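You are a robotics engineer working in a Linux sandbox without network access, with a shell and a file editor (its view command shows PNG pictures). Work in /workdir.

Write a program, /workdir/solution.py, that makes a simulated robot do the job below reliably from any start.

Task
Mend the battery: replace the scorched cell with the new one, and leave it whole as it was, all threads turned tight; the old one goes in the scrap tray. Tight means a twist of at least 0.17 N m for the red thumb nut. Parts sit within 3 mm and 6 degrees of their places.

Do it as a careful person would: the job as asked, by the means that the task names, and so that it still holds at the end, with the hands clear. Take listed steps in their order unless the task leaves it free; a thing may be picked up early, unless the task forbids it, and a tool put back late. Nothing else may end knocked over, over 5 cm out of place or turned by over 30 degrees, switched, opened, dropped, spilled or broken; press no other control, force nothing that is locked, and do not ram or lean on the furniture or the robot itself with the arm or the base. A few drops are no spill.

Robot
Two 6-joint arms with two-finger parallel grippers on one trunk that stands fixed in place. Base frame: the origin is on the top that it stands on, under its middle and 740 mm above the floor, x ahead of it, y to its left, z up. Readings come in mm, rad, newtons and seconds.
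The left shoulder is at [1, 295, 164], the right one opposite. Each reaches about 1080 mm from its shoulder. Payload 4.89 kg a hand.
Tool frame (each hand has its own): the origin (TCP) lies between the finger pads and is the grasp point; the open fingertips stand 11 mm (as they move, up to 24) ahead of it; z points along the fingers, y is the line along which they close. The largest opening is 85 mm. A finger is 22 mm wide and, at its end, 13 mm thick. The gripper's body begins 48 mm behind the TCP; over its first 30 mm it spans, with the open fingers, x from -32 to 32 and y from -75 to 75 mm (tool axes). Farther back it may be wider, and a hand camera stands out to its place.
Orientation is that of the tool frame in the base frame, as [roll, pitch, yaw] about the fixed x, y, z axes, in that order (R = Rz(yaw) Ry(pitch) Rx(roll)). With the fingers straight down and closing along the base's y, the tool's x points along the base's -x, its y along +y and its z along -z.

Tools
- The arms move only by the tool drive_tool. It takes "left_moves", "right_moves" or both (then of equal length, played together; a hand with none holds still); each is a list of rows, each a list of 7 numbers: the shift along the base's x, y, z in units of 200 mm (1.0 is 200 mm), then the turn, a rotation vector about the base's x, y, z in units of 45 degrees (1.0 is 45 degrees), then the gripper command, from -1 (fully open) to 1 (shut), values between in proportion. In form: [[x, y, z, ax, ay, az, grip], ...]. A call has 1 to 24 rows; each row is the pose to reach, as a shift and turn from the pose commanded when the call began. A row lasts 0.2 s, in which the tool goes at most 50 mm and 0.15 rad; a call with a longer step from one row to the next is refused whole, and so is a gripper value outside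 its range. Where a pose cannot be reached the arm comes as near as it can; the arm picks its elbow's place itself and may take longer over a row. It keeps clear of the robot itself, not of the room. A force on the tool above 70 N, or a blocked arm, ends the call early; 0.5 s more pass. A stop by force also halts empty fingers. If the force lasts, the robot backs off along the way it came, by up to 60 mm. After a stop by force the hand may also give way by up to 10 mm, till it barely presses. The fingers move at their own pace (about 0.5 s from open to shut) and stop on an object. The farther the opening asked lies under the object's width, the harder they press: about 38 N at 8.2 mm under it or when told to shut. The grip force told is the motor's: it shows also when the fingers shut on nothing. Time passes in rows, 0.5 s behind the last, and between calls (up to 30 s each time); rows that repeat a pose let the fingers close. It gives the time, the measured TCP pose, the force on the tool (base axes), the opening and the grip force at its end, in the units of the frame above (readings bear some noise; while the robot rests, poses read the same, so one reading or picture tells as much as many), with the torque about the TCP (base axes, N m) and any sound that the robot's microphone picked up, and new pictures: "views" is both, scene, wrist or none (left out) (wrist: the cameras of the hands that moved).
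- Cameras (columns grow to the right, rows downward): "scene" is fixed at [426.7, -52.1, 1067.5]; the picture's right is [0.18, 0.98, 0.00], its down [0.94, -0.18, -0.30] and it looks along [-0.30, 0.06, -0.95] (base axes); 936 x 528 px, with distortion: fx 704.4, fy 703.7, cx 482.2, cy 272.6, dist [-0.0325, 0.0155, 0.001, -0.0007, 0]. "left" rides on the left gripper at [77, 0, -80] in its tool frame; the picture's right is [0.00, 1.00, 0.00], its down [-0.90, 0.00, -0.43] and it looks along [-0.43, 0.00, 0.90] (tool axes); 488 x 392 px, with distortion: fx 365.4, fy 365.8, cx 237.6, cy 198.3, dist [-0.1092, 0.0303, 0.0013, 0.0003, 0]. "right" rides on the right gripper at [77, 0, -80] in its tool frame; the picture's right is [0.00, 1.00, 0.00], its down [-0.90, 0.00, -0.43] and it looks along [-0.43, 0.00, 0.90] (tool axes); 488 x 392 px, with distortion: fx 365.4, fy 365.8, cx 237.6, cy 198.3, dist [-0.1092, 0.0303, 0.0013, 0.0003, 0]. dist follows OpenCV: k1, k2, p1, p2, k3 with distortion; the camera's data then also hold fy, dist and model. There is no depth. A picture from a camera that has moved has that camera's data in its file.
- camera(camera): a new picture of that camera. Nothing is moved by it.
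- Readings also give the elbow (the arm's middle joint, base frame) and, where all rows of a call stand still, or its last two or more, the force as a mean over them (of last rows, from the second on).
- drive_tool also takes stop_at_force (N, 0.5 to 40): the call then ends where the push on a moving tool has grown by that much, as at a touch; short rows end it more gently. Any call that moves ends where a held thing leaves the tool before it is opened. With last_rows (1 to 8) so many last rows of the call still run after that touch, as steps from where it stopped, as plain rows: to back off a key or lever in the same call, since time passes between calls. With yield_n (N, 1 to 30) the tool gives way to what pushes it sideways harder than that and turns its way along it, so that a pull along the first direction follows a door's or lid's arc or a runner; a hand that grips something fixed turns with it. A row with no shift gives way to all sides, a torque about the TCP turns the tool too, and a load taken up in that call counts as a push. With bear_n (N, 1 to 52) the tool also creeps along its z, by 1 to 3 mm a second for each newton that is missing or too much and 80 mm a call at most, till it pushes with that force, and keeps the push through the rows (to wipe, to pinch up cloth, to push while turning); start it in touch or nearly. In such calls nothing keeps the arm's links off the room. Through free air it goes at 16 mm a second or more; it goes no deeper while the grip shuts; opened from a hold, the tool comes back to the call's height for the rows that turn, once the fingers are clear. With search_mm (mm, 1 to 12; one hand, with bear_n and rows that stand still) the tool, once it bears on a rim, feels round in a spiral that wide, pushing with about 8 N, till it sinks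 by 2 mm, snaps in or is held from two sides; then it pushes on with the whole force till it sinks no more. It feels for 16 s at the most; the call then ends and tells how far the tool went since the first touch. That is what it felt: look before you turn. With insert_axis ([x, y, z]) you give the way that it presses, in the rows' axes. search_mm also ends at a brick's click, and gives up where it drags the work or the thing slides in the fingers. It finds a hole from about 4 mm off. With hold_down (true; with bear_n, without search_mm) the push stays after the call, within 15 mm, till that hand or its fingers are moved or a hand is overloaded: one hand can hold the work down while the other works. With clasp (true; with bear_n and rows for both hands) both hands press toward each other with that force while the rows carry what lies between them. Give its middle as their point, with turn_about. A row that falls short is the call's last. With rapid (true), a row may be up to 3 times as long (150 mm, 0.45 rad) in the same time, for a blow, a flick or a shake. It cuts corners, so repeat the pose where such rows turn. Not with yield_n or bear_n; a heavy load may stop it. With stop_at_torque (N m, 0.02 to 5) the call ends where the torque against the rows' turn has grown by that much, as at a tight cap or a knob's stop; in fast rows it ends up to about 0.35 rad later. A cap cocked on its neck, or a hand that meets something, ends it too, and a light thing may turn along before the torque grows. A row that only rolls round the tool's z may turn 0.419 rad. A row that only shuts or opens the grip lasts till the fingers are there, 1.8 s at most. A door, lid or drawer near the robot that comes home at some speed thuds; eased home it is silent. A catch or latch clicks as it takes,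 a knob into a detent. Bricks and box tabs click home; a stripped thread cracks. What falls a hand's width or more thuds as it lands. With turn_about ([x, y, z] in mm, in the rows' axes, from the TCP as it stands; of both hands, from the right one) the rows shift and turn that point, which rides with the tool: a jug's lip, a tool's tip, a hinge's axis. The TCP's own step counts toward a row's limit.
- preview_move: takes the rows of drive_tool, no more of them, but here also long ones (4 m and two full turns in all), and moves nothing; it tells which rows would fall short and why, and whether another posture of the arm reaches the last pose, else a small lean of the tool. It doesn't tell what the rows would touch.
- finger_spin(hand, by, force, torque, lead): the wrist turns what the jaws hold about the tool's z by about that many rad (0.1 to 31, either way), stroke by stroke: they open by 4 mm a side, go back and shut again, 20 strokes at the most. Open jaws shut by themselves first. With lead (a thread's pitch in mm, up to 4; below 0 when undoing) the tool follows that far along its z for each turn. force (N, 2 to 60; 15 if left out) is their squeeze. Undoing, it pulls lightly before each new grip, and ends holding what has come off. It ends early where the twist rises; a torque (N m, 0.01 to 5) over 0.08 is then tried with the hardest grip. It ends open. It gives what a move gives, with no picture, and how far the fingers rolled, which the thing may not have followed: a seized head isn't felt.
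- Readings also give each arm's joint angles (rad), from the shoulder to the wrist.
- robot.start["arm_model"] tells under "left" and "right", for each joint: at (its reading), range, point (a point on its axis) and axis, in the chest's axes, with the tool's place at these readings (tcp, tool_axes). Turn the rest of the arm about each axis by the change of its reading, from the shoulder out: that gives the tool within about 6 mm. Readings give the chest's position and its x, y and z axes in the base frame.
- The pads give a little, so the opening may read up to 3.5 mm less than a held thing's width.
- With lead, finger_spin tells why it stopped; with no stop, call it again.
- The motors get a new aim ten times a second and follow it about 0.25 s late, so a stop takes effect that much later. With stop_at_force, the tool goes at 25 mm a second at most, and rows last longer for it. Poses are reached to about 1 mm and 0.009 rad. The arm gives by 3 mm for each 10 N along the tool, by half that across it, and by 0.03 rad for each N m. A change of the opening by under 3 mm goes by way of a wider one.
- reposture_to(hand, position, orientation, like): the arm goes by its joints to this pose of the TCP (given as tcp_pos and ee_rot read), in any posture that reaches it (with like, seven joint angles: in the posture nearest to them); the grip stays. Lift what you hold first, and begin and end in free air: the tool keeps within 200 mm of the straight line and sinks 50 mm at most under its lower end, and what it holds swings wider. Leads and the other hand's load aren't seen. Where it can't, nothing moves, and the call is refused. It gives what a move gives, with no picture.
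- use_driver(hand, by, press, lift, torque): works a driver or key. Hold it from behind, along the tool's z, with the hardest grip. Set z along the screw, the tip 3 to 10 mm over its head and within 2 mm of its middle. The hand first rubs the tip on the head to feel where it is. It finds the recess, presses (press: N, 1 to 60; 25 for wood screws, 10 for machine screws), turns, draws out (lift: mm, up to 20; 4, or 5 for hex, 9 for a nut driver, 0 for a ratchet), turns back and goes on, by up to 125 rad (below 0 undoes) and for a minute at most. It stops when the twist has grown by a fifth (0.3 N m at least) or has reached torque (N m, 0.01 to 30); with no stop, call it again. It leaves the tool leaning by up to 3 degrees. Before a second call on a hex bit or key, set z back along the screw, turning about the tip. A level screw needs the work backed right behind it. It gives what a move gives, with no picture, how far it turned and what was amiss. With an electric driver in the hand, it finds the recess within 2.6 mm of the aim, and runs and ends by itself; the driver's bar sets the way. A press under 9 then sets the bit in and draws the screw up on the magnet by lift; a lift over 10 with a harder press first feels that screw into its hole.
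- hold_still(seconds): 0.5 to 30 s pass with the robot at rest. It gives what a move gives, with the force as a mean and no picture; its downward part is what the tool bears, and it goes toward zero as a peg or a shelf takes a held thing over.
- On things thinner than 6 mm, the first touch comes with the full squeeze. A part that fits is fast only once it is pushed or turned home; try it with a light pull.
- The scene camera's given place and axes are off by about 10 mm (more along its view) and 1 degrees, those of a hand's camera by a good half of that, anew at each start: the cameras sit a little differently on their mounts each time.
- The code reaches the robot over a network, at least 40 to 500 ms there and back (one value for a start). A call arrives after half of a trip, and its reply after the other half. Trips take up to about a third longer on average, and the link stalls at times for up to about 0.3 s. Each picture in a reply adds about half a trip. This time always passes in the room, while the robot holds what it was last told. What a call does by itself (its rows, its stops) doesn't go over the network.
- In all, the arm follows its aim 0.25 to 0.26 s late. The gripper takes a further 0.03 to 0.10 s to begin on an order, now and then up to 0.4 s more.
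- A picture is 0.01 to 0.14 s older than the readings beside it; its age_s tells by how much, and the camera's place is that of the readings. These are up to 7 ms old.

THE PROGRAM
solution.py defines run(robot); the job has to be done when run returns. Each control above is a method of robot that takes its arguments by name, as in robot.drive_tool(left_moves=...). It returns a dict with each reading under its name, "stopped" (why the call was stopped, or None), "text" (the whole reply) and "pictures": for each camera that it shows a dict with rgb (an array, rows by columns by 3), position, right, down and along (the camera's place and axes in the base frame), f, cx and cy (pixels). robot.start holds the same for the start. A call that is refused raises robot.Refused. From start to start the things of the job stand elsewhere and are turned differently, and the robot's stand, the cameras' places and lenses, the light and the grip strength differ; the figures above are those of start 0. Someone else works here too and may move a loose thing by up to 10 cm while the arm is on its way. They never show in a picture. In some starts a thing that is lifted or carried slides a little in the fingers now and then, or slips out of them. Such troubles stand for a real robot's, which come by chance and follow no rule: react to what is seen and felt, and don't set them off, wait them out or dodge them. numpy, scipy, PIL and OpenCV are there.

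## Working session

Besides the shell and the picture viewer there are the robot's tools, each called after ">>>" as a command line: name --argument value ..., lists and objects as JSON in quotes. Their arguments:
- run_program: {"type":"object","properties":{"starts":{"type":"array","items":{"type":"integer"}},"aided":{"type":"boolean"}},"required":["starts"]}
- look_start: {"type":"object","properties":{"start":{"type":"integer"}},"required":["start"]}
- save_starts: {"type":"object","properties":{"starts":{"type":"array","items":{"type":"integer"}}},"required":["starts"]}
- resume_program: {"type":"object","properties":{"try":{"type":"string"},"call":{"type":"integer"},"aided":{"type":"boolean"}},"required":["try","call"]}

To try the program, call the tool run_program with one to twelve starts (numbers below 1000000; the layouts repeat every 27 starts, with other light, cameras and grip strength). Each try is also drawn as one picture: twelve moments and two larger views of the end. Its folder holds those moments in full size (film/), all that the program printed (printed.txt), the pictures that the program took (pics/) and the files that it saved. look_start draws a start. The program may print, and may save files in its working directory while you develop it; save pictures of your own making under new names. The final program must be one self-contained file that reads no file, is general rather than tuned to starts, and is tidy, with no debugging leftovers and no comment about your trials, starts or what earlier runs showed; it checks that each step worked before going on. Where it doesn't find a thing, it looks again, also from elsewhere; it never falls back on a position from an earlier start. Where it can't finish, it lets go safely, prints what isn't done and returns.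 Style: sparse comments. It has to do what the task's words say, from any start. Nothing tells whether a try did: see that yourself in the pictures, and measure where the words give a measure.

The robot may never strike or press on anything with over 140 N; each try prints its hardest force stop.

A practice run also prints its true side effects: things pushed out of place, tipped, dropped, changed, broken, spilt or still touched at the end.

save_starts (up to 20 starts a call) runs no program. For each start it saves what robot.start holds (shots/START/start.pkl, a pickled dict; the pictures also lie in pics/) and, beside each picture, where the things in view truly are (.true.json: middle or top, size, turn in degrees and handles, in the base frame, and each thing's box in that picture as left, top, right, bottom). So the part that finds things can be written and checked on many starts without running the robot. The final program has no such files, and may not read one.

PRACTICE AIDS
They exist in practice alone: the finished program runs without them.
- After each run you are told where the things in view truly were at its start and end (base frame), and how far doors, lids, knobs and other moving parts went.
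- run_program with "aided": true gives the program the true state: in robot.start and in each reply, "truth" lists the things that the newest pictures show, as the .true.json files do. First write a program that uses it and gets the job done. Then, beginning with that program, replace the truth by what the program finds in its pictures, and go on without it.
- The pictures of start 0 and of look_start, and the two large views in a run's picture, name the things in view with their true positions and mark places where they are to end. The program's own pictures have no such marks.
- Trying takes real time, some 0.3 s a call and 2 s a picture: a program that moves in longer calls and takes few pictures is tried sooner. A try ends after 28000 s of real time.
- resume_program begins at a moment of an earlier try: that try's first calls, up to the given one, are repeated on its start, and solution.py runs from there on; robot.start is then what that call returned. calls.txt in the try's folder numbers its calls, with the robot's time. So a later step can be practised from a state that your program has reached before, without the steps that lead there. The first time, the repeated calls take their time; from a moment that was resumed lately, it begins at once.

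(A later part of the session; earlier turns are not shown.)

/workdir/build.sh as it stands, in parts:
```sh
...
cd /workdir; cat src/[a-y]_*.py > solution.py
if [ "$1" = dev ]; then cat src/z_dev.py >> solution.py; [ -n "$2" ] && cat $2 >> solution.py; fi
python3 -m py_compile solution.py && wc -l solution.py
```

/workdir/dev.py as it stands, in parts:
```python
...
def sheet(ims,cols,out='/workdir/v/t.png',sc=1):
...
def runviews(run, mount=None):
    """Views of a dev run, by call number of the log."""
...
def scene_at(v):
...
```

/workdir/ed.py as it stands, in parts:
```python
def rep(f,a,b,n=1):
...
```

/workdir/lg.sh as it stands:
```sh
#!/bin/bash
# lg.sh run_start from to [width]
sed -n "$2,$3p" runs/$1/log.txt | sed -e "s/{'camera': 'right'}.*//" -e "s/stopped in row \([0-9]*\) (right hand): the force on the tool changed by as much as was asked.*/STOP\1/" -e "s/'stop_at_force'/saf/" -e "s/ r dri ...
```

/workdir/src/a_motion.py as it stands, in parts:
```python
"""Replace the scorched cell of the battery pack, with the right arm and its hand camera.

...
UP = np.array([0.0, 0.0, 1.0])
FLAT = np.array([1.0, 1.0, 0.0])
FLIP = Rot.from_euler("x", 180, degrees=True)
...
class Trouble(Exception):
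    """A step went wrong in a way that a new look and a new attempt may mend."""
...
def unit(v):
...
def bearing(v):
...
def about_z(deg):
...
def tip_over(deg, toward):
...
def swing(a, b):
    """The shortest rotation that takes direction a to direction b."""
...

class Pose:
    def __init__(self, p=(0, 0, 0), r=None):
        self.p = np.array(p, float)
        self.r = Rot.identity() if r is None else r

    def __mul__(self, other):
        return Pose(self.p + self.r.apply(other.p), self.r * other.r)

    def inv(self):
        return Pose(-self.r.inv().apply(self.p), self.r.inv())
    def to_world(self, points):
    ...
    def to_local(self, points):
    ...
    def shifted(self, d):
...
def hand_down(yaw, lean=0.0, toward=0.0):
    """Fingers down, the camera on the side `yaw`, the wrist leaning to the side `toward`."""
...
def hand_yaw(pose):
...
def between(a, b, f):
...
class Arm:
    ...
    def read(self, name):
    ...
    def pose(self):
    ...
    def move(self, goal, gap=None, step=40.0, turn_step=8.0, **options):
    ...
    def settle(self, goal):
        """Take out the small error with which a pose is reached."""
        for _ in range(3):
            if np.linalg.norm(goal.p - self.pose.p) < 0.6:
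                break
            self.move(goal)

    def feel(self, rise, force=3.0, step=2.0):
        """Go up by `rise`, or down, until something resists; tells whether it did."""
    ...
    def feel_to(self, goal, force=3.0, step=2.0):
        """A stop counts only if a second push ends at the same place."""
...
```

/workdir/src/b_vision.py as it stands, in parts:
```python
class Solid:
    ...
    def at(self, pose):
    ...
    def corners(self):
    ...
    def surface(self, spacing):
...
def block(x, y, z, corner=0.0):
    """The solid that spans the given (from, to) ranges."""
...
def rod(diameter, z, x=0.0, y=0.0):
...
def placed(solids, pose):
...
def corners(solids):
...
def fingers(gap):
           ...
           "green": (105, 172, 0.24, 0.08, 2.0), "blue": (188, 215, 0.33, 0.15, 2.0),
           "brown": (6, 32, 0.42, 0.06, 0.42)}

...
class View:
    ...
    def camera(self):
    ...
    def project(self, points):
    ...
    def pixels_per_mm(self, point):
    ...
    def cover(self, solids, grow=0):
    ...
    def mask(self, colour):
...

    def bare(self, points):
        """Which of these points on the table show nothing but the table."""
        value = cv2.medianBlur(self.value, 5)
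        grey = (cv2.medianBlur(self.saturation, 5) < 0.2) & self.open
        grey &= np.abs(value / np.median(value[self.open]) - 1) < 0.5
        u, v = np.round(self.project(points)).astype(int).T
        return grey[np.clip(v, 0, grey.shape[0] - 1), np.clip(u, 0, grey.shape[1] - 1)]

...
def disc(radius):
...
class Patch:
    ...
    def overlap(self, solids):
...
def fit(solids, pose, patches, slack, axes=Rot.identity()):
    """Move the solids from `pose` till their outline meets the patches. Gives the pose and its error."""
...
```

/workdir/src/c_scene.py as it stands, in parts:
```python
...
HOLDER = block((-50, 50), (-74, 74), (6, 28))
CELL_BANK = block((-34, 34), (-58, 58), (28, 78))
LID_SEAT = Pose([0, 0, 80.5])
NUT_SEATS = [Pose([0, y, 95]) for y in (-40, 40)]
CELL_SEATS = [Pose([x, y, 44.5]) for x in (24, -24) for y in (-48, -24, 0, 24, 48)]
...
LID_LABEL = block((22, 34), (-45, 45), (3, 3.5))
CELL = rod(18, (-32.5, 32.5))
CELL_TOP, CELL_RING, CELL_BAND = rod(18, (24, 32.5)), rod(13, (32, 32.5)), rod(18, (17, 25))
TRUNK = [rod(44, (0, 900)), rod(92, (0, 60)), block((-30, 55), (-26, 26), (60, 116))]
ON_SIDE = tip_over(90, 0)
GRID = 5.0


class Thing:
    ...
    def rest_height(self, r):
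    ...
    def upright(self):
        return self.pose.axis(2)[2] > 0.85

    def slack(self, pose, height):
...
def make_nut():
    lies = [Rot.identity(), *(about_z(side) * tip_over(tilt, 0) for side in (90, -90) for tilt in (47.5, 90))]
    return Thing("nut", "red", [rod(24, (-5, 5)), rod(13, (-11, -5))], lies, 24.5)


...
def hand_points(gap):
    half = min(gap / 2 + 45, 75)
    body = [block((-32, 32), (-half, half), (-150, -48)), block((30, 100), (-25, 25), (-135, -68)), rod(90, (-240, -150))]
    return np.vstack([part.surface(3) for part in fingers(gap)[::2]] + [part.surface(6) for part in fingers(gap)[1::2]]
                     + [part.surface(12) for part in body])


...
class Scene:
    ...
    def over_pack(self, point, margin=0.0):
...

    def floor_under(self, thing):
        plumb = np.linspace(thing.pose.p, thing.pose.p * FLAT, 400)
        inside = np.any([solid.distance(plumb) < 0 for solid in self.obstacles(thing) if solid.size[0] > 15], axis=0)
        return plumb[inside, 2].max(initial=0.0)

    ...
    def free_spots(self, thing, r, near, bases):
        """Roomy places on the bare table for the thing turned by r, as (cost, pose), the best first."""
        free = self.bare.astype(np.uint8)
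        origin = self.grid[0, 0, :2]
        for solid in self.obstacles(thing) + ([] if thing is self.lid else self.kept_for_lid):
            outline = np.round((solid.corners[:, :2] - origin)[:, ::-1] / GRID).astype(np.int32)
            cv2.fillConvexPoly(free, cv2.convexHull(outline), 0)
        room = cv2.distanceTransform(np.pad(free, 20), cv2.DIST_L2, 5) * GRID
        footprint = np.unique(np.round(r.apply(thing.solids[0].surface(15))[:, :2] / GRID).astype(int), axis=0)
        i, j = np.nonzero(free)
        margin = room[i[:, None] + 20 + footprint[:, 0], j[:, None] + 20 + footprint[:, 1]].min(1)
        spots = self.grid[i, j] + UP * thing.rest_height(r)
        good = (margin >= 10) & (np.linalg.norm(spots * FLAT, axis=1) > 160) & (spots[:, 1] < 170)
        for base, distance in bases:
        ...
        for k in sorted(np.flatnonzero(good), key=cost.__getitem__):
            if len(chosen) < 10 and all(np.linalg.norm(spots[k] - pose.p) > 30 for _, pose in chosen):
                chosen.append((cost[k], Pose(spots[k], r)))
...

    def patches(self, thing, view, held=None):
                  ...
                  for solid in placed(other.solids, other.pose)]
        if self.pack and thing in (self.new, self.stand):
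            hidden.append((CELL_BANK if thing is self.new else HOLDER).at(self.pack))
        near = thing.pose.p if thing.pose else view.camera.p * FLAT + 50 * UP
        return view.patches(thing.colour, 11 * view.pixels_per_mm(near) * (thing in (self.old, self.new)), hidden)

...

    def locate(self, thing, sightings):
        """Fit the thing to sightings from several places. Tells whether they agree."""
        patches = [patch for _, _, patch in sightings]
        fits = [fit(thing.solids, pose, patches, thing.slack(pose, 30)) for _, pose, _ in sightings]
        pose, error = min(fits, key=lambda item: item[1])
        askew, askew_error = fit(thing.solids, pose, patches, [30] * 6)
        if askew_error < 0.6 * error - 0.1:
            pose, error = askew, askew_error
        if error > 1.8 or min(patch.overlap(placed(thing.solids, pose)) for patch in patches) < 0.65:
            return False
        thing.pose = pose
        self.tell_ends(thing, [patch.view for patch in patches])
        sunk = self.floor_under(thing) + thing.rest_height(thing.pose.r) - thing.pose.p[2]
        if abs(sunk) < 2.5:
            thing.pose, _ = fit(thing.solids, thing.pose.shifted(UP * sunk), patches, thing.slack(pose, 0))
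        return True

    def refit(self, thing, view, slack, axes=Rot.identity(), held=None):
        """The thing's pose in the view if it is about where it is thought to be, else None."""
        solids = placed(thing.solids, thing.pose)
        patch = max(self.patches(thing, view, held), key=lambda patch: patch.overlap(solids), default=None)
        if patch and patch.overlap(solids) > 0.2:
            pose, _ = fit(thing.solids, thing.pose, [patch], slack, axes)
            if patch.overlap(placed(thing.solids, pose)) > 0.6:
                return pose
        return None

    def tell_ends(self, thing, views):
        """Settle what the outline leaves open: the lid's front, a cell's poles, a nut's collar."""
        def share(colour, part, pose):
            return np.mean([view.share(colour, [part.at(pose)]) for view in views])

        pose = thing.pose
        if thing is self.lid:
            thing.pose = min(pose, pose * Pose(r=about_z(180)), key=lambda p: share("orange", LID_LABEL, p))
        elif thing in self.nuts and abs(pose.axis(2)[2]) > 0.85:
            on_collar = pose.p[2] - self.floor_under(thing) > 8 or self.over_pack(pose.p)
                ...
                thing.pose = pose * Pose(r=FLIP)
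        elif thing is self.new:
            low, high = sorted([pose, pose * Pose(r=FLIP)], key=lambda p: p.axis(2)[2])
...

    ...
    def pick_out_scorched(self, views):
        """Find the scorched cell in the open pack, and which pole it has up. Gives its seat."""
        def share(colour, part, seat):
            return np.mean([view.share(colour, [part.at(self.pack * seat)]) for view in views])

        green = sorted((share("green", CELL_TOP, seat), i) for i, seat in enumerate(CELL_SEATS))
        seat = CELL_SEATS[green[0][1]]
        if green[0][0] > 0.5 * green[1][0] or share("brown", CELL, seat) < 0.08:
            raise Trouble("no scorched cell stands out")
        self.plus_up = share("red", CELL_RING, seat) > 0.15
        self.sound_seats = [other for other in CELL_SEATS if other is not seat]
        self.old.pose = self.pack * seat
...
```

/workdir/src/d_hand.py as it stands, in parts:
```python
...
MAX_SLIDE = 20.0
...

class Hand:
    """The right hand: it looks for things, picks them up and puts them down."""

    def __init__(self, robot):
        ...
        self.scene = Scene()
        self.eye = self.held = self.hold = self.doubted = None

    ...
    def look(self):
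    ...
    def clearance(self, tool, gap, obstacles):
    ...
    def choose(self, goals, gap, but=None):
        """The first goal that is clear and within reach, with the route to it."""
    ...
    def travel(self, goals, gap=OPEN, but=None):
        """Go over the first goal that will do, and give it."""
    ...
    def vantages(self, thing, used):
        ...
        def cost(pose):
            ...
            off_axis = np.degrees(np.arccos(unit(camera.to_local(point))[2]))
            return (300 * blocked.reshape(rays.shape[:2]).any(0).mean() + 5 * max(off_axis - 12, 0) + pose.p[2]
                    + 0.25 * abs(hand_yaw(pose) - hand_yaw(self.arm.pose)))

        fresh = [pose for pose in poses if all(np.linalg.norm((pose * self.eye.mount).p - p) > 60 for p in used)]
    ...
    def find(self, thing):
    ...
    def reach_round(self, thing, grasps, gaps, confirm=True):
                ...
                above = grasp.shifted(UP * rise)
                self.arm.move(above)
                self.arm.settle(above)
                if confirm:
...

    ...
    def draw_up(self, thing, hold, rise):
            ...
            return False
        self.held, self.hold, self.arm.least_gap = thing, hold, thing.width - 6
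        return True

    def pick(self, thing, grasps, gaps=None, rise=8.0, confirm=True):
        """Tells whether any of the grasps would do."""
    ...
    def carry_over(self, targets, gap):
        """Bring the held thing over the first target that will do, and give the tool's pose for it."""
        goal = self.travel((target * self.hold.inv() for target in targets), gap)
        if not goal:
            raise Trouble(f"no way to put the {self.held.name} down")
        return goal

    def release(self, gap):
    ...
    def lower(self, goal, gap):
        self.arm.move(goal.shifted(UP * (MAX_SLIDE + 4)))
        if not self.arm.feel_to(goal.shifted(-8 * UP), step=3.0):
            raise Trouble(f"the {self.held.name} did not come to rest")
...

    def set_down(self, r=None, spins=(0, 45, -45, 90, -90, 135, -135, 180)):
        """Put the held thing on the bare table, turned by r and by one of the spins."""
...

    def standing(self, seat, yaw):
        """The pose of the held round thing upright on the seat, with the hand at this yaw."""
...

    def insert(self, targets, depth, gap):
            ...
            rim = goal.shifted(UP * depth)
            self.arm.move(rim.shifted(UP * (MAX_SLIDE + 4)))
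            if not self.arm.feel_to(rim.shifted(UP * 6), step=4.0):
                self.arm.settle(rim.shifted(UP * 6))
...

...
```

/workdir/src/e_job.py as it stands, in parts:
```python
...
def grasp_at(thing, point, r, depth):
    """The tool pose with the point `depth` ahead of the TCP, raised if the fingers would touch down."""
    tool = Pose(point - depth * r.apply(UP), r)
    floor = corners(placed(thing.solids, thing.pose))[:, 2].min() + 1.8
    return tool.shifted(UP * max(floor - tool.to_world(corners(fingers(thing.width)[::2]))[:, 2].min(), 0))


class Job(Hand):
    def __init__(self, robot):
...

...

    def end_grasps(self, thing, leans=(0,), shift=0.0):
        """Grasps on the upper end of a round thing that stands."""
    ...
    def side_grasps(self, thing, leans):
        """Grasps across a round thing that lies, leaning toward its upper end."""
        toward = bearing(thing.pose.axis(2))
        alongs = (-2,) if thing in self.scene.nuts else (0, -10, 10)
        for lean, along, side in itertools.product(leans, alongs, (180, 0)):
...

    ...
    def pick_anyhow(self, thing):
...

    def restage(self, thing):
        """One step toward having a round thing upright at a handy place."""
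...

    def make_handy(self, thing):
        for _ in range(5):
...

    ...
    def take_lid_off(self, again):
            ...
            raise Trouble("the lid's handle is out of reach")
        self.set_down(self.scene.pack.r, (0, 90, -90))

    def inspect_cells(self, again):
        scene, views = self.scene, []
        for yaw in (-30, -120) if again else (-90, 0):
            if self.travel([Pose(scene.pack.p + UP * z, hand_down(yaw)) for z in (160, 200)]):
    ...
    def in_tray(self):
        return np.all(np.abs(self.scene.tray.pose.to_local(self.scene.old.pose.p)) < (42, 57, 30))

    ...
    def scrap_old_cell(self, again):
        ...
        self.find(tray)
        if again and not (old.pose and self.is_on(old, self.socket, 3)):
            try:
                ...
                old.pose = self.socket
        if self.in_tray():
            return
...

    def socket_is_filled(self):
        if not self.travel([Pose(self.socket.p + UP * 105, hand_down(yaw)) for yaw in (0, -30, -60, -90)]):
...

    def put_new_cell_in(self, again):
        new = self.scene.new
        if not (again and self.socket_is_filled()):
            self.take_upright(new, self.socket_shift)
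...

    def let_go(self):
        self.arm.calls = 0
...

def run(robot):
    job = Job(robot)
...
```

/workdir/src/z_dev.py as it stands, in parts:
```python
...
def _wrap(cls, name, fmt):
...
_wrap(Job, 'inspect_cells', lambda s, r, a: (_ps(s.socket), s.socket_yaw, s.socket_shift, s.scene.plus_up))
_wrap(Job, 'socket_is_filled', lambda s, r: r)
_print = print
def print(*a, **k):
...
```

```bash
cd /workdir; cat > v/br.py <<'EOF'
from dev import *
ims=[]
for run in ('016_start2','016_start25','016_start13','016_start5','016_start7','016_start8','016_start11'):
    eye,V=runviews(run); got=0
    for n,v in V.items():
        t=[t for t in (v.pic['truth'] or []) if 'scorched' in t['name'] and 'goal' not in t['name']]
        sc=scene_at(v)
        if not t or not sc.pack or sc.over_pack(sc.lid.pose.p) : continue
        c=np.array(t[0]['centre']); u=v.project([c+[0,0,15]])[0].astype(int)
        if not(50<u[0]<430 and 50<u[1]<340): continue
        if got>=4 or v.pixels_per_mm(c)<1.4: continue
        got+=1
        rgb=cv2.cvtColor(np.dstack([(v.hue+20*(v.saturation-.5))%360,v.saturation,v.value]),cv2.COLOR_HSV2RGB)
        sl=np.s_[u[1]-50:u[1]+50,u[0]-50:u[0]+50]
        a=np.clip(rgb[sl]*255*1.5,0,255).astype(np.uint8); m=np.dstack([v.mask('brown')[sl]*255]*3).astype(np.uint8)
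        im=cv2.resize(np.vstack([a,m]),None,fx=1.5,fy=1.5); cv2.putText(im,f'{run[9:]}:{n}',(2,12),0,0.45,(255,255,0),1); ims.append(im)
print(len(ims)); sheet(ims,8)
EOF
python3 v/br.py
```

```text
28
```

View /workdir/v/t.png

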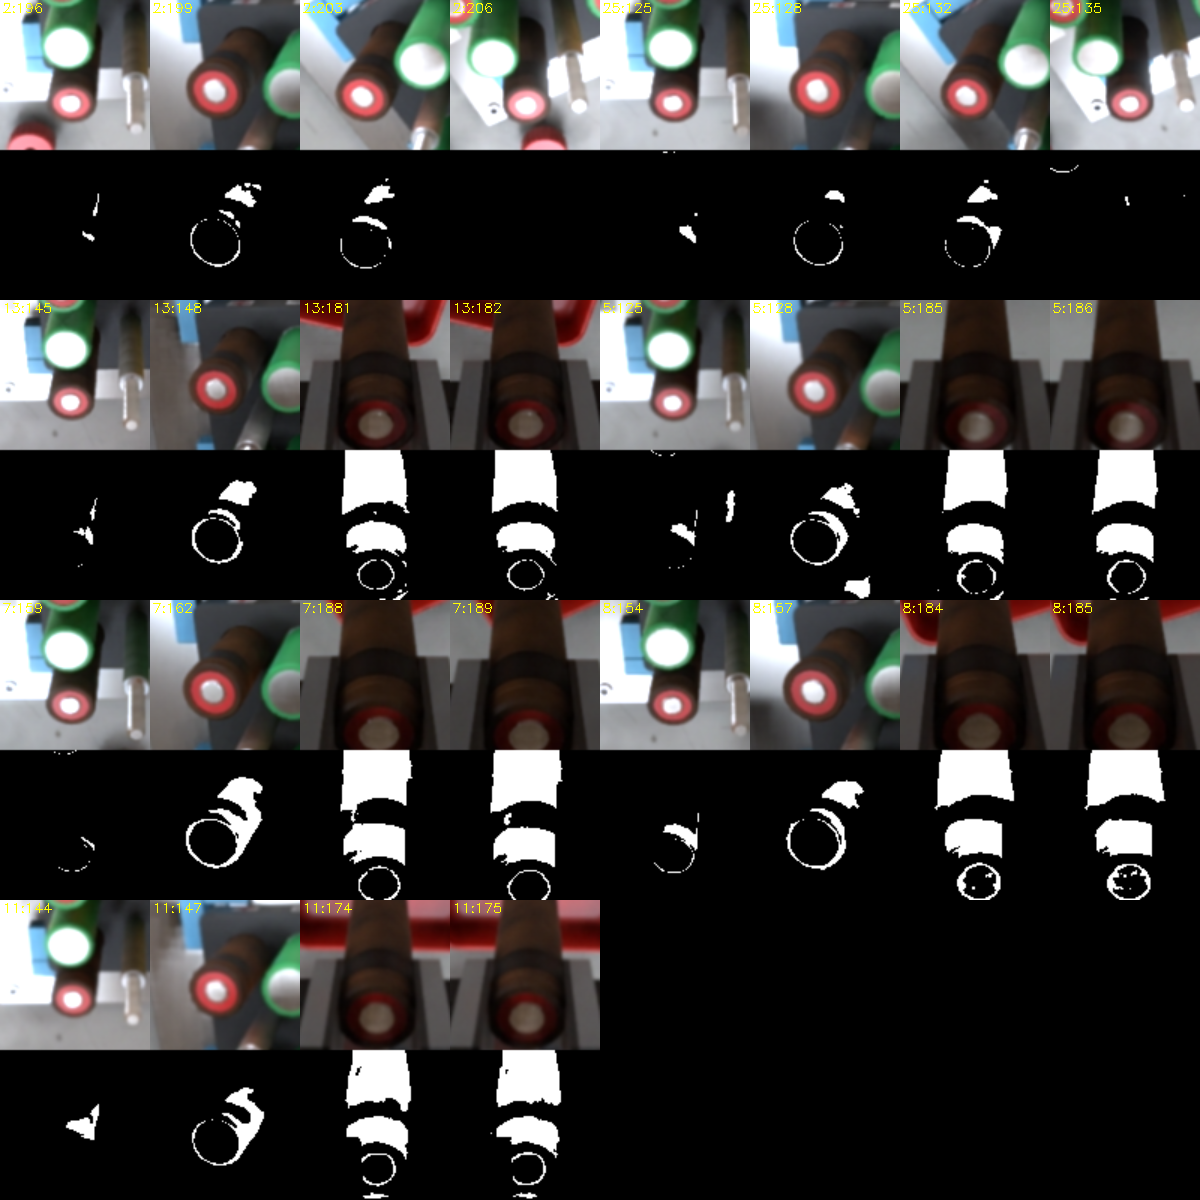

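```bash
cd /workdir; cat > v/nu.py <<'EOF'
from dev import *
ims=[]
for run in ('016_start11','016_start13','016_start5','016_start7','016_start8'):
    eye,V=runviews(run); got=0
    for n,v in V.items():
        sc=scene_at(v)
        for t in [t for t in (v.pic['truth'] or []) if 'nut' in t['name'] and 'goal' not in t['name']]:
            c=np.array(t['centre']); u=v.project([c+[0,0,3]])[0].astype(int)
            if not(150<u[0]<330 and 100<u[1]<300) or v.pixels_per_mm(c)<1.5 or v.pic['gap']<30 or n<100 or got>=8: continue
            got+=1
            rgb=cv2.cvtColor(np.dstack([(v.hue+20*(v.saturation-.5))%360,v.saturation,v.value]),cv2.COLOR_HSV2RGB)
            h=int(22*v.pixels_per_mm(c)); sl=np.s_[u[1]-h:u[1]+h,u[0]-h:u[0]+h]
            a=np.clip(rgb[sl]*255*1.3,0,255).astype(np.uint8); m=np.dstack([v.mask('red')[sl]*255]*3).astype(np.uint8)
            im=cv2.resize(np.vstack([a,m]),(140,280)); cv2.putText(im,f'{run[9:]}:{n}',(2,12),0,0.45,(255,255,0),1); ims.append(im)
print(len(ims)); sheet(ims[:32],8)
EOF
python3 v/nu.py
```

```text
34
```

View /workdir/v/t.png

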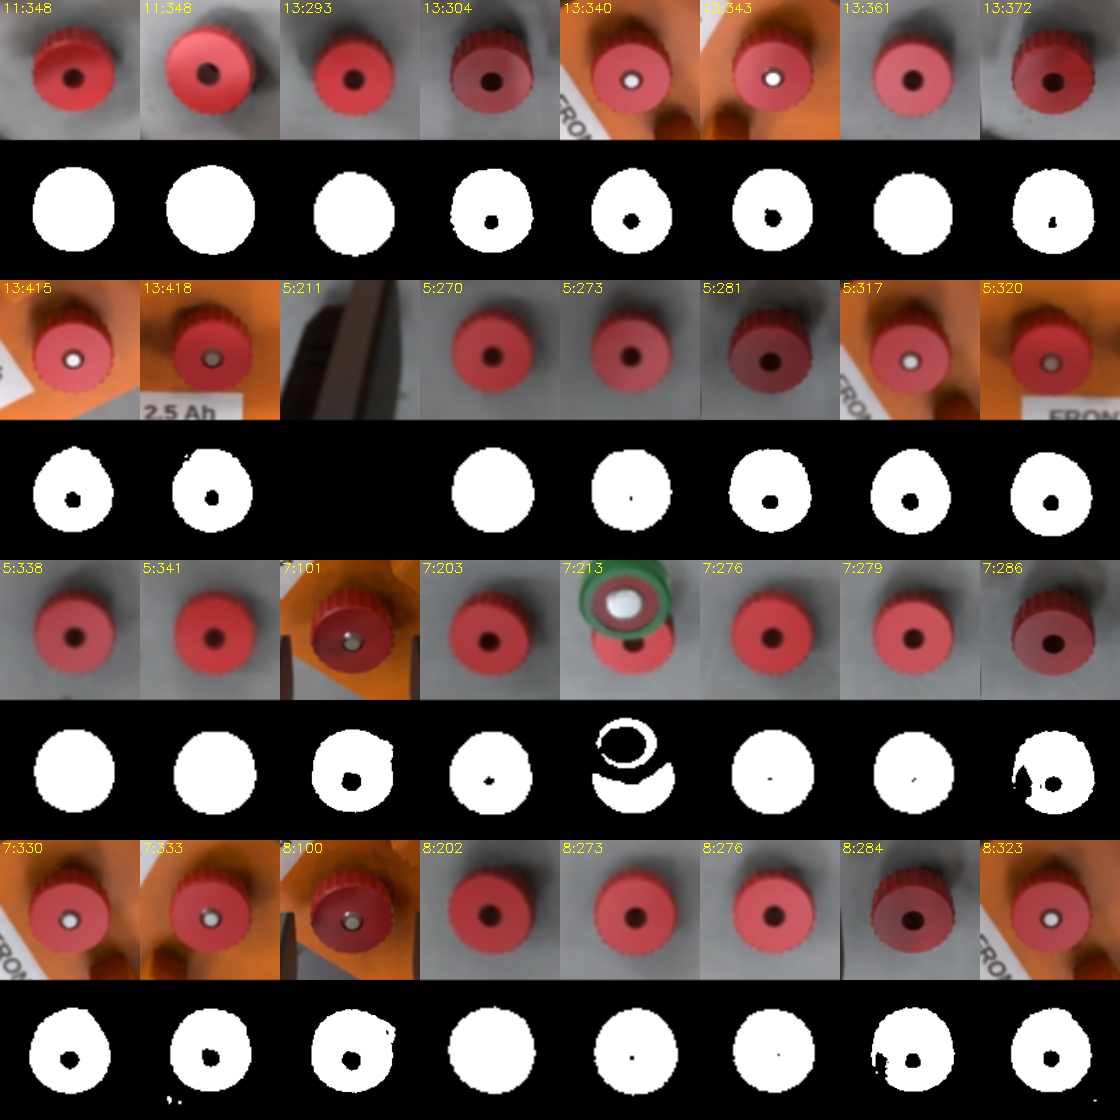

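```bash
cd /workdir; for f in $(grep -l "left the tool" runs/01[456]*/log.txt); do n=$(grep -n "left the tool" $f | head -1 | cut -d: -f1); echo $f; r=$(basename $(dirname $f)); ./lg.sh $r $((n-7)) $((n+4)) 330; done
```

```text
runs/014_start6/log.txt
 106.1 > refit (new cell, [135.2 165.9 32.5]  yaw 120, was, [135.2 165.8 32.5]  yaw 120, tool-d, [-0. -0. 0.], TRUE, [([135.0, 165.0, 33.0], 153.0, 0)])
 108.8 93 {saf: 5} [135.1 165.1 69.8] yaw -60 lean 0.2 gap 33.9 F [-0.2 0.2 -0.2] Tz 0.02 
 109.7 94 [134.9 166.2 69.7] yaw -60 lean 0.2 gap 33.9 F [0.3 0.4 0.5] Tz 0.00 
 110.8 95 [134.9 166.2 69.8] yaw -60 lean 0.2 gap 18.1 F [-0.7 0.4 0.2] Tz -0.01 
 113.0 96 {saf: 2.0} [135.1 166.1 73.4] yaw -60 lean 0.2 gap 18.1 F [0.7 0.7 -0.3] Tz -0.01 
 114.7 97 r hold_ {seconds: 1.0} [135.1 166.1 73.4] yaw -60 lean 0.2 gap 18.1 F [0.8 -0.4 -0.3] Tz -0.01 
 116.1 98 {saf: 4.0} [135.3 166.2 77.9] yaw -60 lean 0.2 gap 18.1 F [-0.5 -0.6 0.3] Tz -0.01 
 118.4 100 [133.8 165.9 187.9] yaw -60 lean 0.2 gap 0.0 F [0.1 -0.7 -0.2] Tz 0.01 stopped in row 5 (right hand): the held thing left the tool; the commanded pose is now the measured one
 118.4 ##### Trouble: the fingers have lost their hold.
 119.3 101 [133.8 165.9 187.9] yaw -60 lean 0.2 gap 0.0 F [0.9 -0.1 0.1] Tz 0.03 
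 121.4 102 {saf: 5.0} [134.1 165.9 204.6] yaw -60 lean 0.2 gap 0.0 F [0.2 -0.3 0.3] Tz 0.03 right hand out of reach, approached as far as the arm can: row 7 (row 7: the arm would meet the other arm; short by 4.0 mm and 0.0 rad)
 121.4 ##### Trouble: a pose was not reached.
runs/015_start7/log.txt
 60.2 37 {saf: 4.5} [256. -109.3 34.4] yaw -184 lean 45.0 gap 17.9 F [-0.3 0.4 -0.8] Tz -0.02 
 62.8 39 [256.3 -109.8 175.8] yaw -184 lean 45.0 gap 17.9 F [0.8 0. -1.1] Tz -0.01 
 66.4 40 [262.4 152.6 172.3] yaw -184 lean 45.4 gap 17.9 F [0.6 0. -1.2] Tz 0.01 
 66.4 41 r camer 
 66.4 > carry_over (new cell, SLIDE, [0.7 -0.4 -0.6], (7.0, 0))
 69.0 42 [263.8 149.9 76.7] yaw -184 lean 45.2 gap 0.0 F [0. 0.5 0.3] Tz -0.03 heard: thud
 69.0 ##### Trouble: the fingers have lost their hold.
 70.0 43 [263.7 150. 76.9] yaw -184 lean 45.2 gap 0.0 F [-0.2 0.1 -0.2] Tz -0.02 stopped in row 1 (right hand): the held thing left the tool; the commanded pose is now the measured one heard: thud
 70.0 ##### Trouble: stopped in row 1 (right hand): the held thing left the tool; the commanded pose is now the measured one.
 71.0 44 [263.7 150. 76.9] yaw -184 lean 45.2 gap 0.0 F [-0.7 0.6 0.2] Tz 0.01 
 73.9 45 {saf: 5.0} [264.6 149.3 104.4] yaw -184 lean 45.1 gap 0.0 F [-0.4 -0.1 0. ] Tz 0.00 
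 76.2 47 [264.3 149. 145. ] yaw -184 lean 45.1 gap 0.0 F [0. 0.4 -0.1] Tz 0.04 
```

```bash
cd /workdir; cat > v/br2.py <<'EOF'
from dev import *
import matplotlib; matplotlib.use('Agg'); import matplotlib.pyplot as plt
EOF
python3 v/br2.py; cat > v/br2.py <<'EOF'
from dev import *
ims=[]
for run,ns in (('016_start13',(190,193,209,219)),('016_start5',None),('016_start7',None),('016_start8',None)):
    eye,V=runviews(run); got=0
    for n,v in V.items():
        t=[t for t in (v.pic['truth'] or []) if 'scorched' in t['name'] and 'goal' not in t['name']]
        if not t or v.pic['gap']<30: continue
        c=np.array(t[0]['centre']); sc=scene_at(v)
        if not sc.pack or sc.over_pack(c) or got>=4: continue
        u=v.project([c])[0].astype(int)
        if not(70<u[0]<410 and 70<u[1]<320): continue
        got+=1
        area=cv2.erode(v.cover([CELL.at(Pose(c))]).astype(np.uint8),disc(2))>0
        print(run,n,[np.percentile(a[area],(10,30,50,70,90)).round(2) for a in (v.hue,v.saturation,v.value)],'med',np.median(v.value).round(2))
        rgb=cv2.cvtColor(np.dstack([(v.hue+20*(v.saturation-.5))%360,v.saturation,v.value]),cv2.COLOR_HSV2RGB)
        sl=np.s_[u[1]-70:u[1]+70,u[0]-70:u[0]+70]
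        a=np.clip(rgb[sl]*255*1.5,0,255).astype(np.uint8); m=np.dstack([v.mask('brown')[sl]*255]*3).astype(np.uint8)
        m2=(v.hue>-2)&(v.hue<40)&(v.saturation>.25)&(v.value<.42)&v.open
        im=np.vstack([a,m,np.dstack([m2[sl]*255]*3).astype(np.uint8)]); cv2.putText(im,f'{run[9:]}:{n}',(2,12),0,0.45,(255,255,0),1); ims.append(im)
print(len(ims)); sheet(ims,8)
EOF
python3 v/br2.py
```

```text
016_start13 190 [array([-3.51,  5.04,  8.83, 11.84, 18.1 ]), array([0.46, 0.6 , 0.64, 0.68, 0.71]), array([0.08, 0.1 , 0.12, 0.18, 0.33])] med 0.36
016_start13 193 [array([-3.9 ,  4.48,  8.55, 11.52, 16.98]), array([0.46, 0.61, 0.65, 0.68, 0.72]), array([0.08, 0.11, 0.12, 0.19, 0.32])] med 0.34
016_start13 199 [array([-3.51,  3.36,  8.09, 11.37, 17.37]), array([0.27, 0.5 , 0.54, 0.59, 0.65]), array([0.09, 0.12, 0.17, 0.35, 0.49])] med 0.36
016_start13 206 [array([-2.61,  4.21, 10.13, 13.29, 17.79]), array([0.4 , 0.56, 0.63, 0.67, 0.71]), array([0.1 , 0.12, 0.13, 0.27, 0.34])] med 0.31
016_start5 194 [array([-2.82,  2.83,  7.08, 10.45, 17.2 ]), array([0.46, 0.62, 0.66, 0.72, 0.76]), array([0.06, 0.08, 0.1 , 0.21, 0.36])] med 0.32
016_start5 197 [array([-3.  ,  6.83, 11.84, 15.5 , 19.67]), array([0.47, 0.6 , 0.66, 0.7 , 0.75]), array([0.08, 0.1 , 0.13, 0.23, 0.36])] med 0.35
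016_start5 273 [array([ 3.99, 19.34, 25.4 , 30.61, 37.23]), array([0.07, 0.09, 0.11, 0.29, 0.68]), array([0.04, 0.07, 0.12, 0.13, 0.13])] med 0.31
016_start7 197 [array([-4.03,  4.32,  9.25, 13.25, 19.16]), array([0.46, 0.66, 0.7 , 0.74, 0.79]), array([0.07, 0.09, 0.11, 0.18, 0.33])] med 0.32
016_start7 200 [array([-3.34,  8.09, 15.21, 17.77, 21.17]), array([0.42, 0.6 , 0.64, 0.68, 0.76]), array([0.09, 0.11, 0.13, 0.21, 0.35])] med 0.31
016_start7 359 [array([ 2.1 ,  8.33, 14.2 , 22.85, 28.93]), array([0.17, 0.21, 0.64, 0.77, 0.84]), array([0.06, 0.08, 0.1 , 0.11, 0.12])] med 0.35
016_start8 193 [array([-4.17,  3.55,  8.43, 12.51, 18.37]), array([0.41, 0.6 , 0.64, 0.69, 0.73]), array([0.08, 0.1 , 0.13, 0.22, 0.38])] med 0.34
016_start8 196 [array([-3.79,  7.72, 12.95, 16.27, 19.67]), array([0.4 , 0.57, 0.61, 0.65, 0.69]), array([0.1 , 0.12, 0.14, 0.25, 0.39])] med 0.33
12Traceback (most recent call last):
  File "/workdir/v/br2.py", line 2, in <module>
    import matplotlib; matplotlib.use('Agg'); import matplotlib.pyplot as plt
    ^^^^^^^^^^^^^^^^^
ModuleNotFoundError: No module named 'matplotlib'
```

View /workdir/v/t.png

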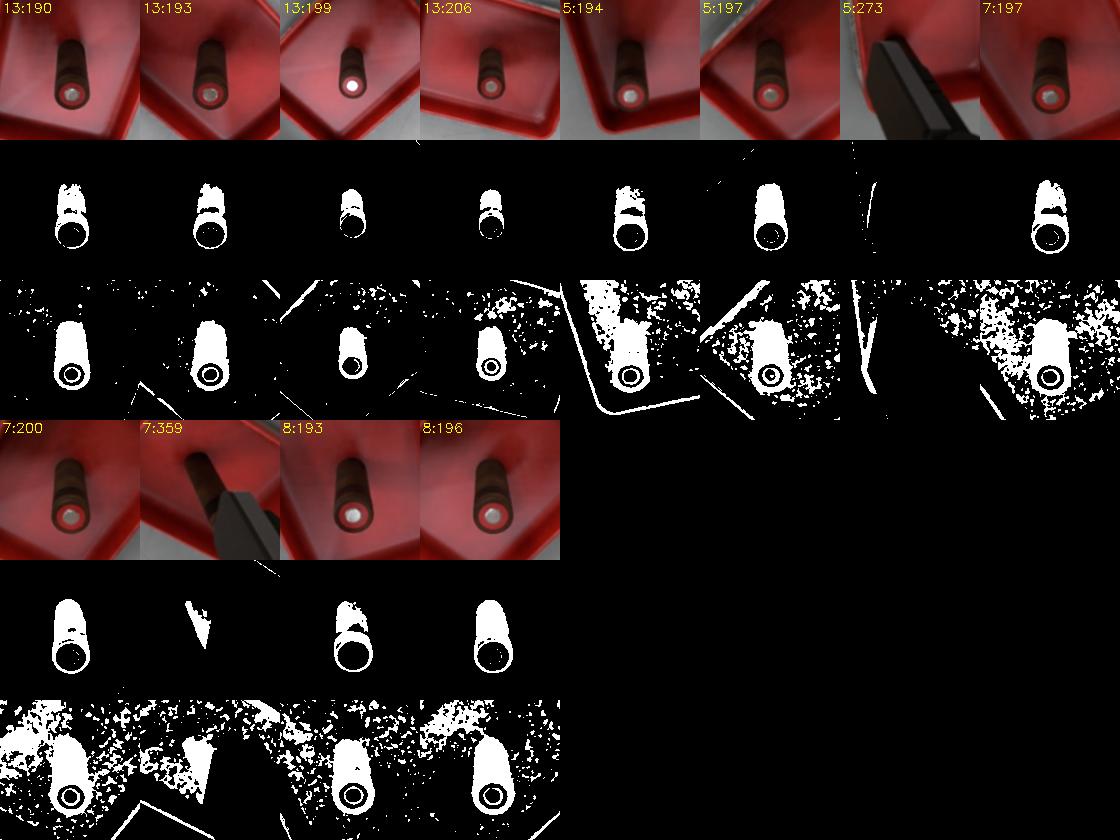

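```bash
cd /workdir; cp -r src v/src_016; cat > v/e1.py <<'EOF'
from ed import *
# --- motion
rep('a_motion.py','''            if np.linalg.norm(goal.p - self.pose.p) < 0.6:
                break
            self.move(goal)
''','''            if np.linalg.norm(goal.p - self.pose.p) < 0.6 or np.linalg.norm(self.read("contact_force")) > 5:
                break
            self.move(goal)

    def approach(self, goal):
        if self.feel_to(goal, 5.0, 10.0):
            raise Trouble("the hand met something on its way")
''')
rep('a_motion.py','''class Pose:
''','''def nearest_rest(r):
    """The orientation nearest to r in which a round thing stands on either end or lies."""
    axis = r.apply(UP)
    return swing(axis, unit(axis * (UP if abs(axis[2]) > 0.7 else FLAT))) * r


class Pose:
''')
# --- vision
rep('b_vision.py','"brown": (6, 32, 0.42, 0.06, 0.42)','"brown": (6, 34, 0.33, 0.05, 0.42)')
rep('b_vision.py','''    def bare(self, points):''','''    def brightness(self, solid, without=()):
        area = self.cover([solid]) & ~self.cover(without)
        return (self.value[area].sum() + 0.01) / max(area.sum(), 1)

    def bare(self, points):''')
# --- scene
rep('c_scene.py','CELL_BANK = block((-34, 34), (-58, 58), (28, 78))\n','')
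rep('c_scene.py','''CELL = rod(18, (-32.5, 32.5))
''','''CELL, CELL_SPACE = rod(18, (-32.5, 32.5)), rod(22, (-20, 34))
''')
rep('c_scene.py','''ON_SIDE = tip_over(90, 0)
''','''ON_SIDE = tip_over(90, 0)
NUT_TILT = 47.5
''')
rep('c_scene.py','''        return self.pose.axis(2)[2] > 0.85
''','''        return self.pose.axis(2)[2] > 0.98
''')
rep('c_scene.py','for tilt in (47.5, 90))]','for tilt in (NUT_TILT, 90))]')
between('c_scene.py','    half = min(gap / 2 + 45, 75)','    return np.vstack([part.surface(3)','''    camera = block((-16, 16), (-18, 18), (-30, 3)).at(Pose([77, 0, -80], tip_over(25.5, 180)))
    body = [block((-32, 32), (-45, 45), (-150, -48)), block((-15, 15), (-79, 79), (-105, -30)),
            block((-57, 75), (-22, 22), (-126, -82)), camera, rod(90, (-240, -150))]
''')
rep('c_scene.py','len(chosen) < 10 and','len(chosen) < 14 and')
rep('c_scene.py','''        if self.pack and thing in (self.new, self.stand):
            hidden.append((CELL_BANK if thing is self.new else HOLDER).at(self.pack))
''','''        if self.pack and thing is self.new:
            hidden += [CELL_SPACE.at(self.pack * seat) for seat in self.sound_seats]
        if self.pack and thing is self.stand:
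            hidden.append(HOLDER.at(self.pack))
''')
between('c_scene.py','    def locate(self','    def refit(self','''    def locate(self, thing, sightings):
        """Fit the thing to sightings from several places. Tells whether they agree."""
        patches = [patch for _, _, patch in sightings]
        starts = [Pose(pose.p) if thing in self.nuts else pose for _, pose, _ in sightings]
        pose, error = min((fit(thing.solids, pose, patches, thing.slack(pose, 30)) for pose in starts),
                          key=lambda item: item[1])
        if thing in self.nuts and not self.over_stud(pose.p):
            pose, error = self.nut_at_rest(thing, pose, patches)
        askew, askew_error = fit(thing.solids, pose, patches, [30] * 6)
        if askew_error < 0.6 * error - 0.1:
            pose, error = askew, askew_error
        if error > 1.8 or min(patch.overlap(placed(thing.solids, pose)) for patch in patches) < 0.65:
            return False
        thing.pose = pose
        self.tell_ends(thing, [patch.view for patch in patches])
        sunk = self.floor_under(thing, pose.p) + thing.rest_height(thing.pose.r) - thing.pose.p[2]
        if abs(sunk) < 2.5:
            thing.pose, _ = fit(thing.solids, thing.pose.shifted(UP * sunk), patches, thing.slack(pose, 0))
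        return True

    def nut_at_rest(self, nut, rough, patches):
        """The resting pose that suits both the outline and the dark bore best, and its error."""
        def bore_contrast(view, pose):
            facing = pose.axis(2) @ unit(view.camera.p - pose.p)
            bore, margin, face = (rod(d, (5, 5) if facing > 0 else (-11, -11)).at(pose) for d in (4, 7, 12))
            return view.brightness(bore) / view.brightness(face, [margin]) if abs(facing) > 0.4 else 0.7

        floor = rough.p * FLAT + UP * self.floor_under(nut, rough.p)
        lies = [Rot.identity(), FLIP, *(tip_over(tilt, side) for tilt in (NUT_TILT, 90) for side in range(0, 360, 60))]
        starts = [Pose(floor + UP * nut.rest_height(r), r) for r in lies]
        fits = [fit(nut.solids, pose, patches, nut.slack(pose, 0)) for pose in starts]
        return min(fits, key=lambda item: item[1] + np.mean(
            [np.clip(bore_contrast(patch.view, item[0]), 0.4, 1) for patch in patches]))

''')
rep('c_scene.py','''    def floor_under(self, thing):
        plumb = np.linspace(thing.pose.p, thing.pose.p * FLAT, 400)
''','''    def over_stud(self, point):
        return any(np.linalg.norm((self.pack.to_local(point) - seat.p) * FLAT) < 3.5 for seat in NUT_SEATS)

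    def floor_under(self, thing, point):
        plumb = np.linspace(point, point * FLAT, 400)
''')
between('c_scene.py','        elif thing in self.nuts and abs(pose','        elif thing is self.new:','')
rep('c_scene.py',"the lid's front, a cell's poles, a nut's collar.","the lid's front and a cell's poles.")
between('c_scene.py','''        def share(colour, part, seat):
            return np.mean([view.share(colour, [part.at(self.pack''','        self.sound_seats = [other','''        def share(colour, part, seat):
            return max(view.share(colour, [part.at(self.pack * seat)]) for view in views)

        seat, runner_up = sorted(CELL_SEATS, key=lambda seat: share("green", CELL_TOP, seat))[:2]
        if share("green", CELL_TOP, seat) >= 0.5 * share("green", CELL_TOP, runner_up):
            raise Trouble("no scorched cell stands out")
        self.plus_up = share("red", CELL_RING, seat) > 0.25
''')
# --- hand
rep('d_hand.py','''            return (300 * blocked.reshape(rays.shape[:2]).any(0).mean() + 5 * max(off_axis - 12, 0) + pose.p[2]
                    + 0.25 * abs(hand_yaw(pose) - hand_yaw(self.arm.pose)))
''','''            spread = min([120, *(np.linalg.norm(camera.p - p) for p in used)])
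            return (300 * blocked.reshape(rays.shape[:2]).any(0).mean() + 5 * max(off_axis - 12, 0) + pose.p[2]
                    - 0.7 * spread + 0.25 * abs(hand_yaw(pose) - hand_yaw(self.arm.pose)))
''')
rep('d_hand.py','''                self.arm.move(above)
''','''                self.arm.approach(above)
''')
rep('d_hand.py','''        self.arm.move(goal.shifted(UP * (MAX_SLIDE + 4)))
''','''        self.arm.approach(goal.shifted(UP * (MAX_SLIDE + 4)))
''')
rep('d_hand.py','''            self.arm.move(rim.shifted(UP * (MAX_SLIDE + 4)))
''','''            self.arm.approach(rim.shifted(UP * (MAX_SLIDE + 4)))
''')
rep('d_hand.py','''        self.held, self.hold, self.arm.least_gap = thing, hold, thing.width - 6
''','''        self.held, self.hold, self.source = thing, hold, thing.pose
        self.arm.least_gap = thing.width - 6
''')
rep('d_hand.py','self.eye = self.held = self.hold = self.doubted = None','self.eye = self.held = self.hold = self.source = self.doubted = None')
between('d_hand.py','    def set_down(self','    def standing(self','''    def places(self, thing, r, spins=range(-180, 180, 30)):
        """Poses on the bare table for the thing, turned by r and by one of the spins, the best first."""
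        near = (thing.pose.p + self.scene.pack.p) / 2
        spots = [(cost + 0.6 * abs(spin), pose) for spin in spins
                 for cost, pose in self.scene.free_spots(thing, about_z(spin) * r, near, self.keep_off)]
        return [pose for _, pose in sorted(spots, key=lambda spot: spot[0])]

    def set_down(self, targets=()):
        """Put the held thing on the first target that will do, else on any free place or back."""
        thing, gap = self.held, self.held.width + 14
        anywhere = self.places(thing, nearest_rest(self.source.r)) if not targets or thing.round else []
        for choice in (targets, anywhere, [] if self.scene.over_pack(self.source.p) else [self.source]):
            goal = self.travel(tool_poses(choice, self.hold, gap), gap)
            if goal:
                return self.lower(goal, gap)
        raise Trouble(f"no way to put the {thing.name} down")

''')
rep('d_hand.py','''        goal = self.travel((target * self.hold.inv() for target in targets), gap)
        if not goal:
            raise Trouble(f"no way to put the {self.held.name} down")
''','''        goal = self.travel(tool_poses(targets, self.hold, gap), gap)
        if not goal:
            raise Trouble(f"no way to the {self.held.name}'s place")
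''')
rep('d_hand.py','''class Hand:
''','''def keep_tips_over(tool, gap, level):
    lowest = tool.to_world(corners(fingers(gap)[::2]))[:, 2].min()
    return tool.shifted(UP * max(level + 1.8 - lowest, 0))


def tool_poses(targets, hold, gap):
    """Where the tool has to be for the thing that it holds to be at the targets."""
    return (keep_tips_over(target * hold.inv(), gap, 0) for target in targets)


class Hand:
''')
# --- job
between('e_job.py','    tool = Pose(point - depth','class Job','''    floor = corners(placed(thing.solids, thing.pose))[:, 2].min()
    return keep_tips_over(Pose(point - depth * r.apply(UP), r), thing.width, floor)


''')
between('e_job.py','    def restage(self','    def make_handy','''    def tipping_grasps(self, thing):
        """Grasps, each with the thing's orientation once the hand has swung it toward upright."""
        axis, r = thing.pose.axis(2), thing.pose.r
        if axis[2] < -0.85:
            return [(grasp, nearest_rest(tip_over(-90, bearing(-grasp.axis(2))) * r))
                    for grasp in self.end_grasps(thing, (45,))]
        half = np.degrees(np.arccos(axis[2])) / 2
        return [(grasp, swing(axis, UP) * r) for grasp in self.side_grasps(thing, (half, half - 10, half + 10))]

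    def tipping_plan(self, thing):
        """A tipping grasp that is within reach, and the places that the thing can go to in it; or None."""
        gap = thing.width + 14
        for grasp, r in self.tipping_grasps(thing):
            if self.choose([grasp], thing.width + 9, thing)[0]:
                targets = self.places(thing, r)
                if self.choose(tool_poses(targets, grasp.inv() * thing.pose, gap), gap, thing)[0]:
                    return grasp, targets
        return None

    def has_room_to_tip(self, thing, pose):
        twin, obstacles = copy.copy(thing), self.scene.obstacles(thing)
        twin.pose = pose
        return any(self.clearance(grasp, thing.width + 9, obstacles) > 1 for grasp, _ in self.tipping_grasps(twin)[:4])

    def restage(self, thing):
        """One step toward having a round thing upright at a handy place."""
        if thing.pose.axis(2)[2] > 0.85:
            self.pick_anyhow(thing)
            return self.set_down()
        plan = self.tipping_plan(thing)
        if plan and self.pick(thing, [plan[0]]):
            return self.set_down(plan[1])
        start = thing.pose
        self.pick_anyhow(thing)
        self.set_down([pose for pose in self.places(thing, nearest_rest(start.r))
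                       if np.linalg.norm(pose.p - start.p) > 30 and self.has_room_to_tip(thing, pose)])

''')
rep('e_job.py','alongs = (-2,) if thing in self.scene.nuts else (0, -10, 10)','alongs = (0,) if thing in self.scene.nuts else (0, 10, -10)')
rep('e_job.py','self.set_down(self.scene.pack.r, (0, 90, -90))','self.set_down(self.places(lid, self.scene.pack.r, (0, 90, -90)))')
rep('e_job.py','for yaw in (-30, -120) if again else (-90, 0):','for yaw in (-30, -120) if again else (-60, 0):')
rep('e_job.py','< (42, 57, 30))','< (44, 59, 45))')
between('e_job.py','        if again and not (old.pose and','        if self.in_tray():','''        if again and self.socket_holds(old):
            old.pose = self.socket
        elif again:
            self.find(old)
''')
between('e_job.py','    def socket_is_filled(self','    def put_new_cell_in','''    def socket_holds(self, cell):
        if not self.travel([Pose(self.socket.p + UP * 105, hand_down(yaw)) for yaw in (0, -30, -60, -90)]):
            raise Trouble("the socket cannot be seen")
        view = self.look()
        green, ring = view.share("green", [CELL_TOP.at(self.socket)]), view.share("red", [CELL_RING.at(self.socket)])
        return (green > 0.25) == (cell is self.scene.new) and (ring > 0.25) == self.scene.plus_up

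''')
rep('e_job.py','self.socket_is_filled()','self.socket_holds(new)',2)
between('e_job.py','    def let_go(self','def run(robot','''    def put_straight_down(self):
        if self.held:
            self.arm.feel(-self.arm.pose.p[2], step=4.0)
            self.release(self.held.width + 9)

    def let_go(self):
        self.arm.calls = 0
        for action in (self.recover, self.put_straight_down, functools.partial(self.withdraw, False)):
            try:
                action()
            except (Trouble, GiveUp) as trouble:
                print(f"Trouble: {trouble}.")


''')
rep('z_dev.py',"_wrap(Job, 'socket_is_filled', lambda s, r: r)","_wrap(Job, 'socket_holds', lambda s, r, c: (c.name, r))")
EOF
python3 v/e1.py && ./build.sh dev; grep -n "upright" src/*.py | cut -c1-150
```

```text
1484 solution.py
src/b_vision.py:4:    """A prism with rounded upright edges, placed by its middle; full rounding makes a cylinder."""
src/c_scene.py:32:    def upright(self):
src/d_hand.py:244:        """The pose of the held round thing upright on the seat, with the hand at this yaw."""
src/e_job.py:67:        """Grasps, each with the thing's orientation once the hand has swung it toward upright."""
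src/e_job.py:91:        """One step toward having a round thing upright at a handy place."""
src/e_job.py:107:            if thing.upright and not near_left and self.choose(
src/e_job.py:111:        raise Trouble(f"the {thing.name} could not be stood upright")
src/e_job.py:113:    def take_upright(self, thing, shift=0.0):
src/e_job.py:297:            self.take_upright(new, self.socket_shift)
src/e_job.py:330:        self.take_upright(nut)
```

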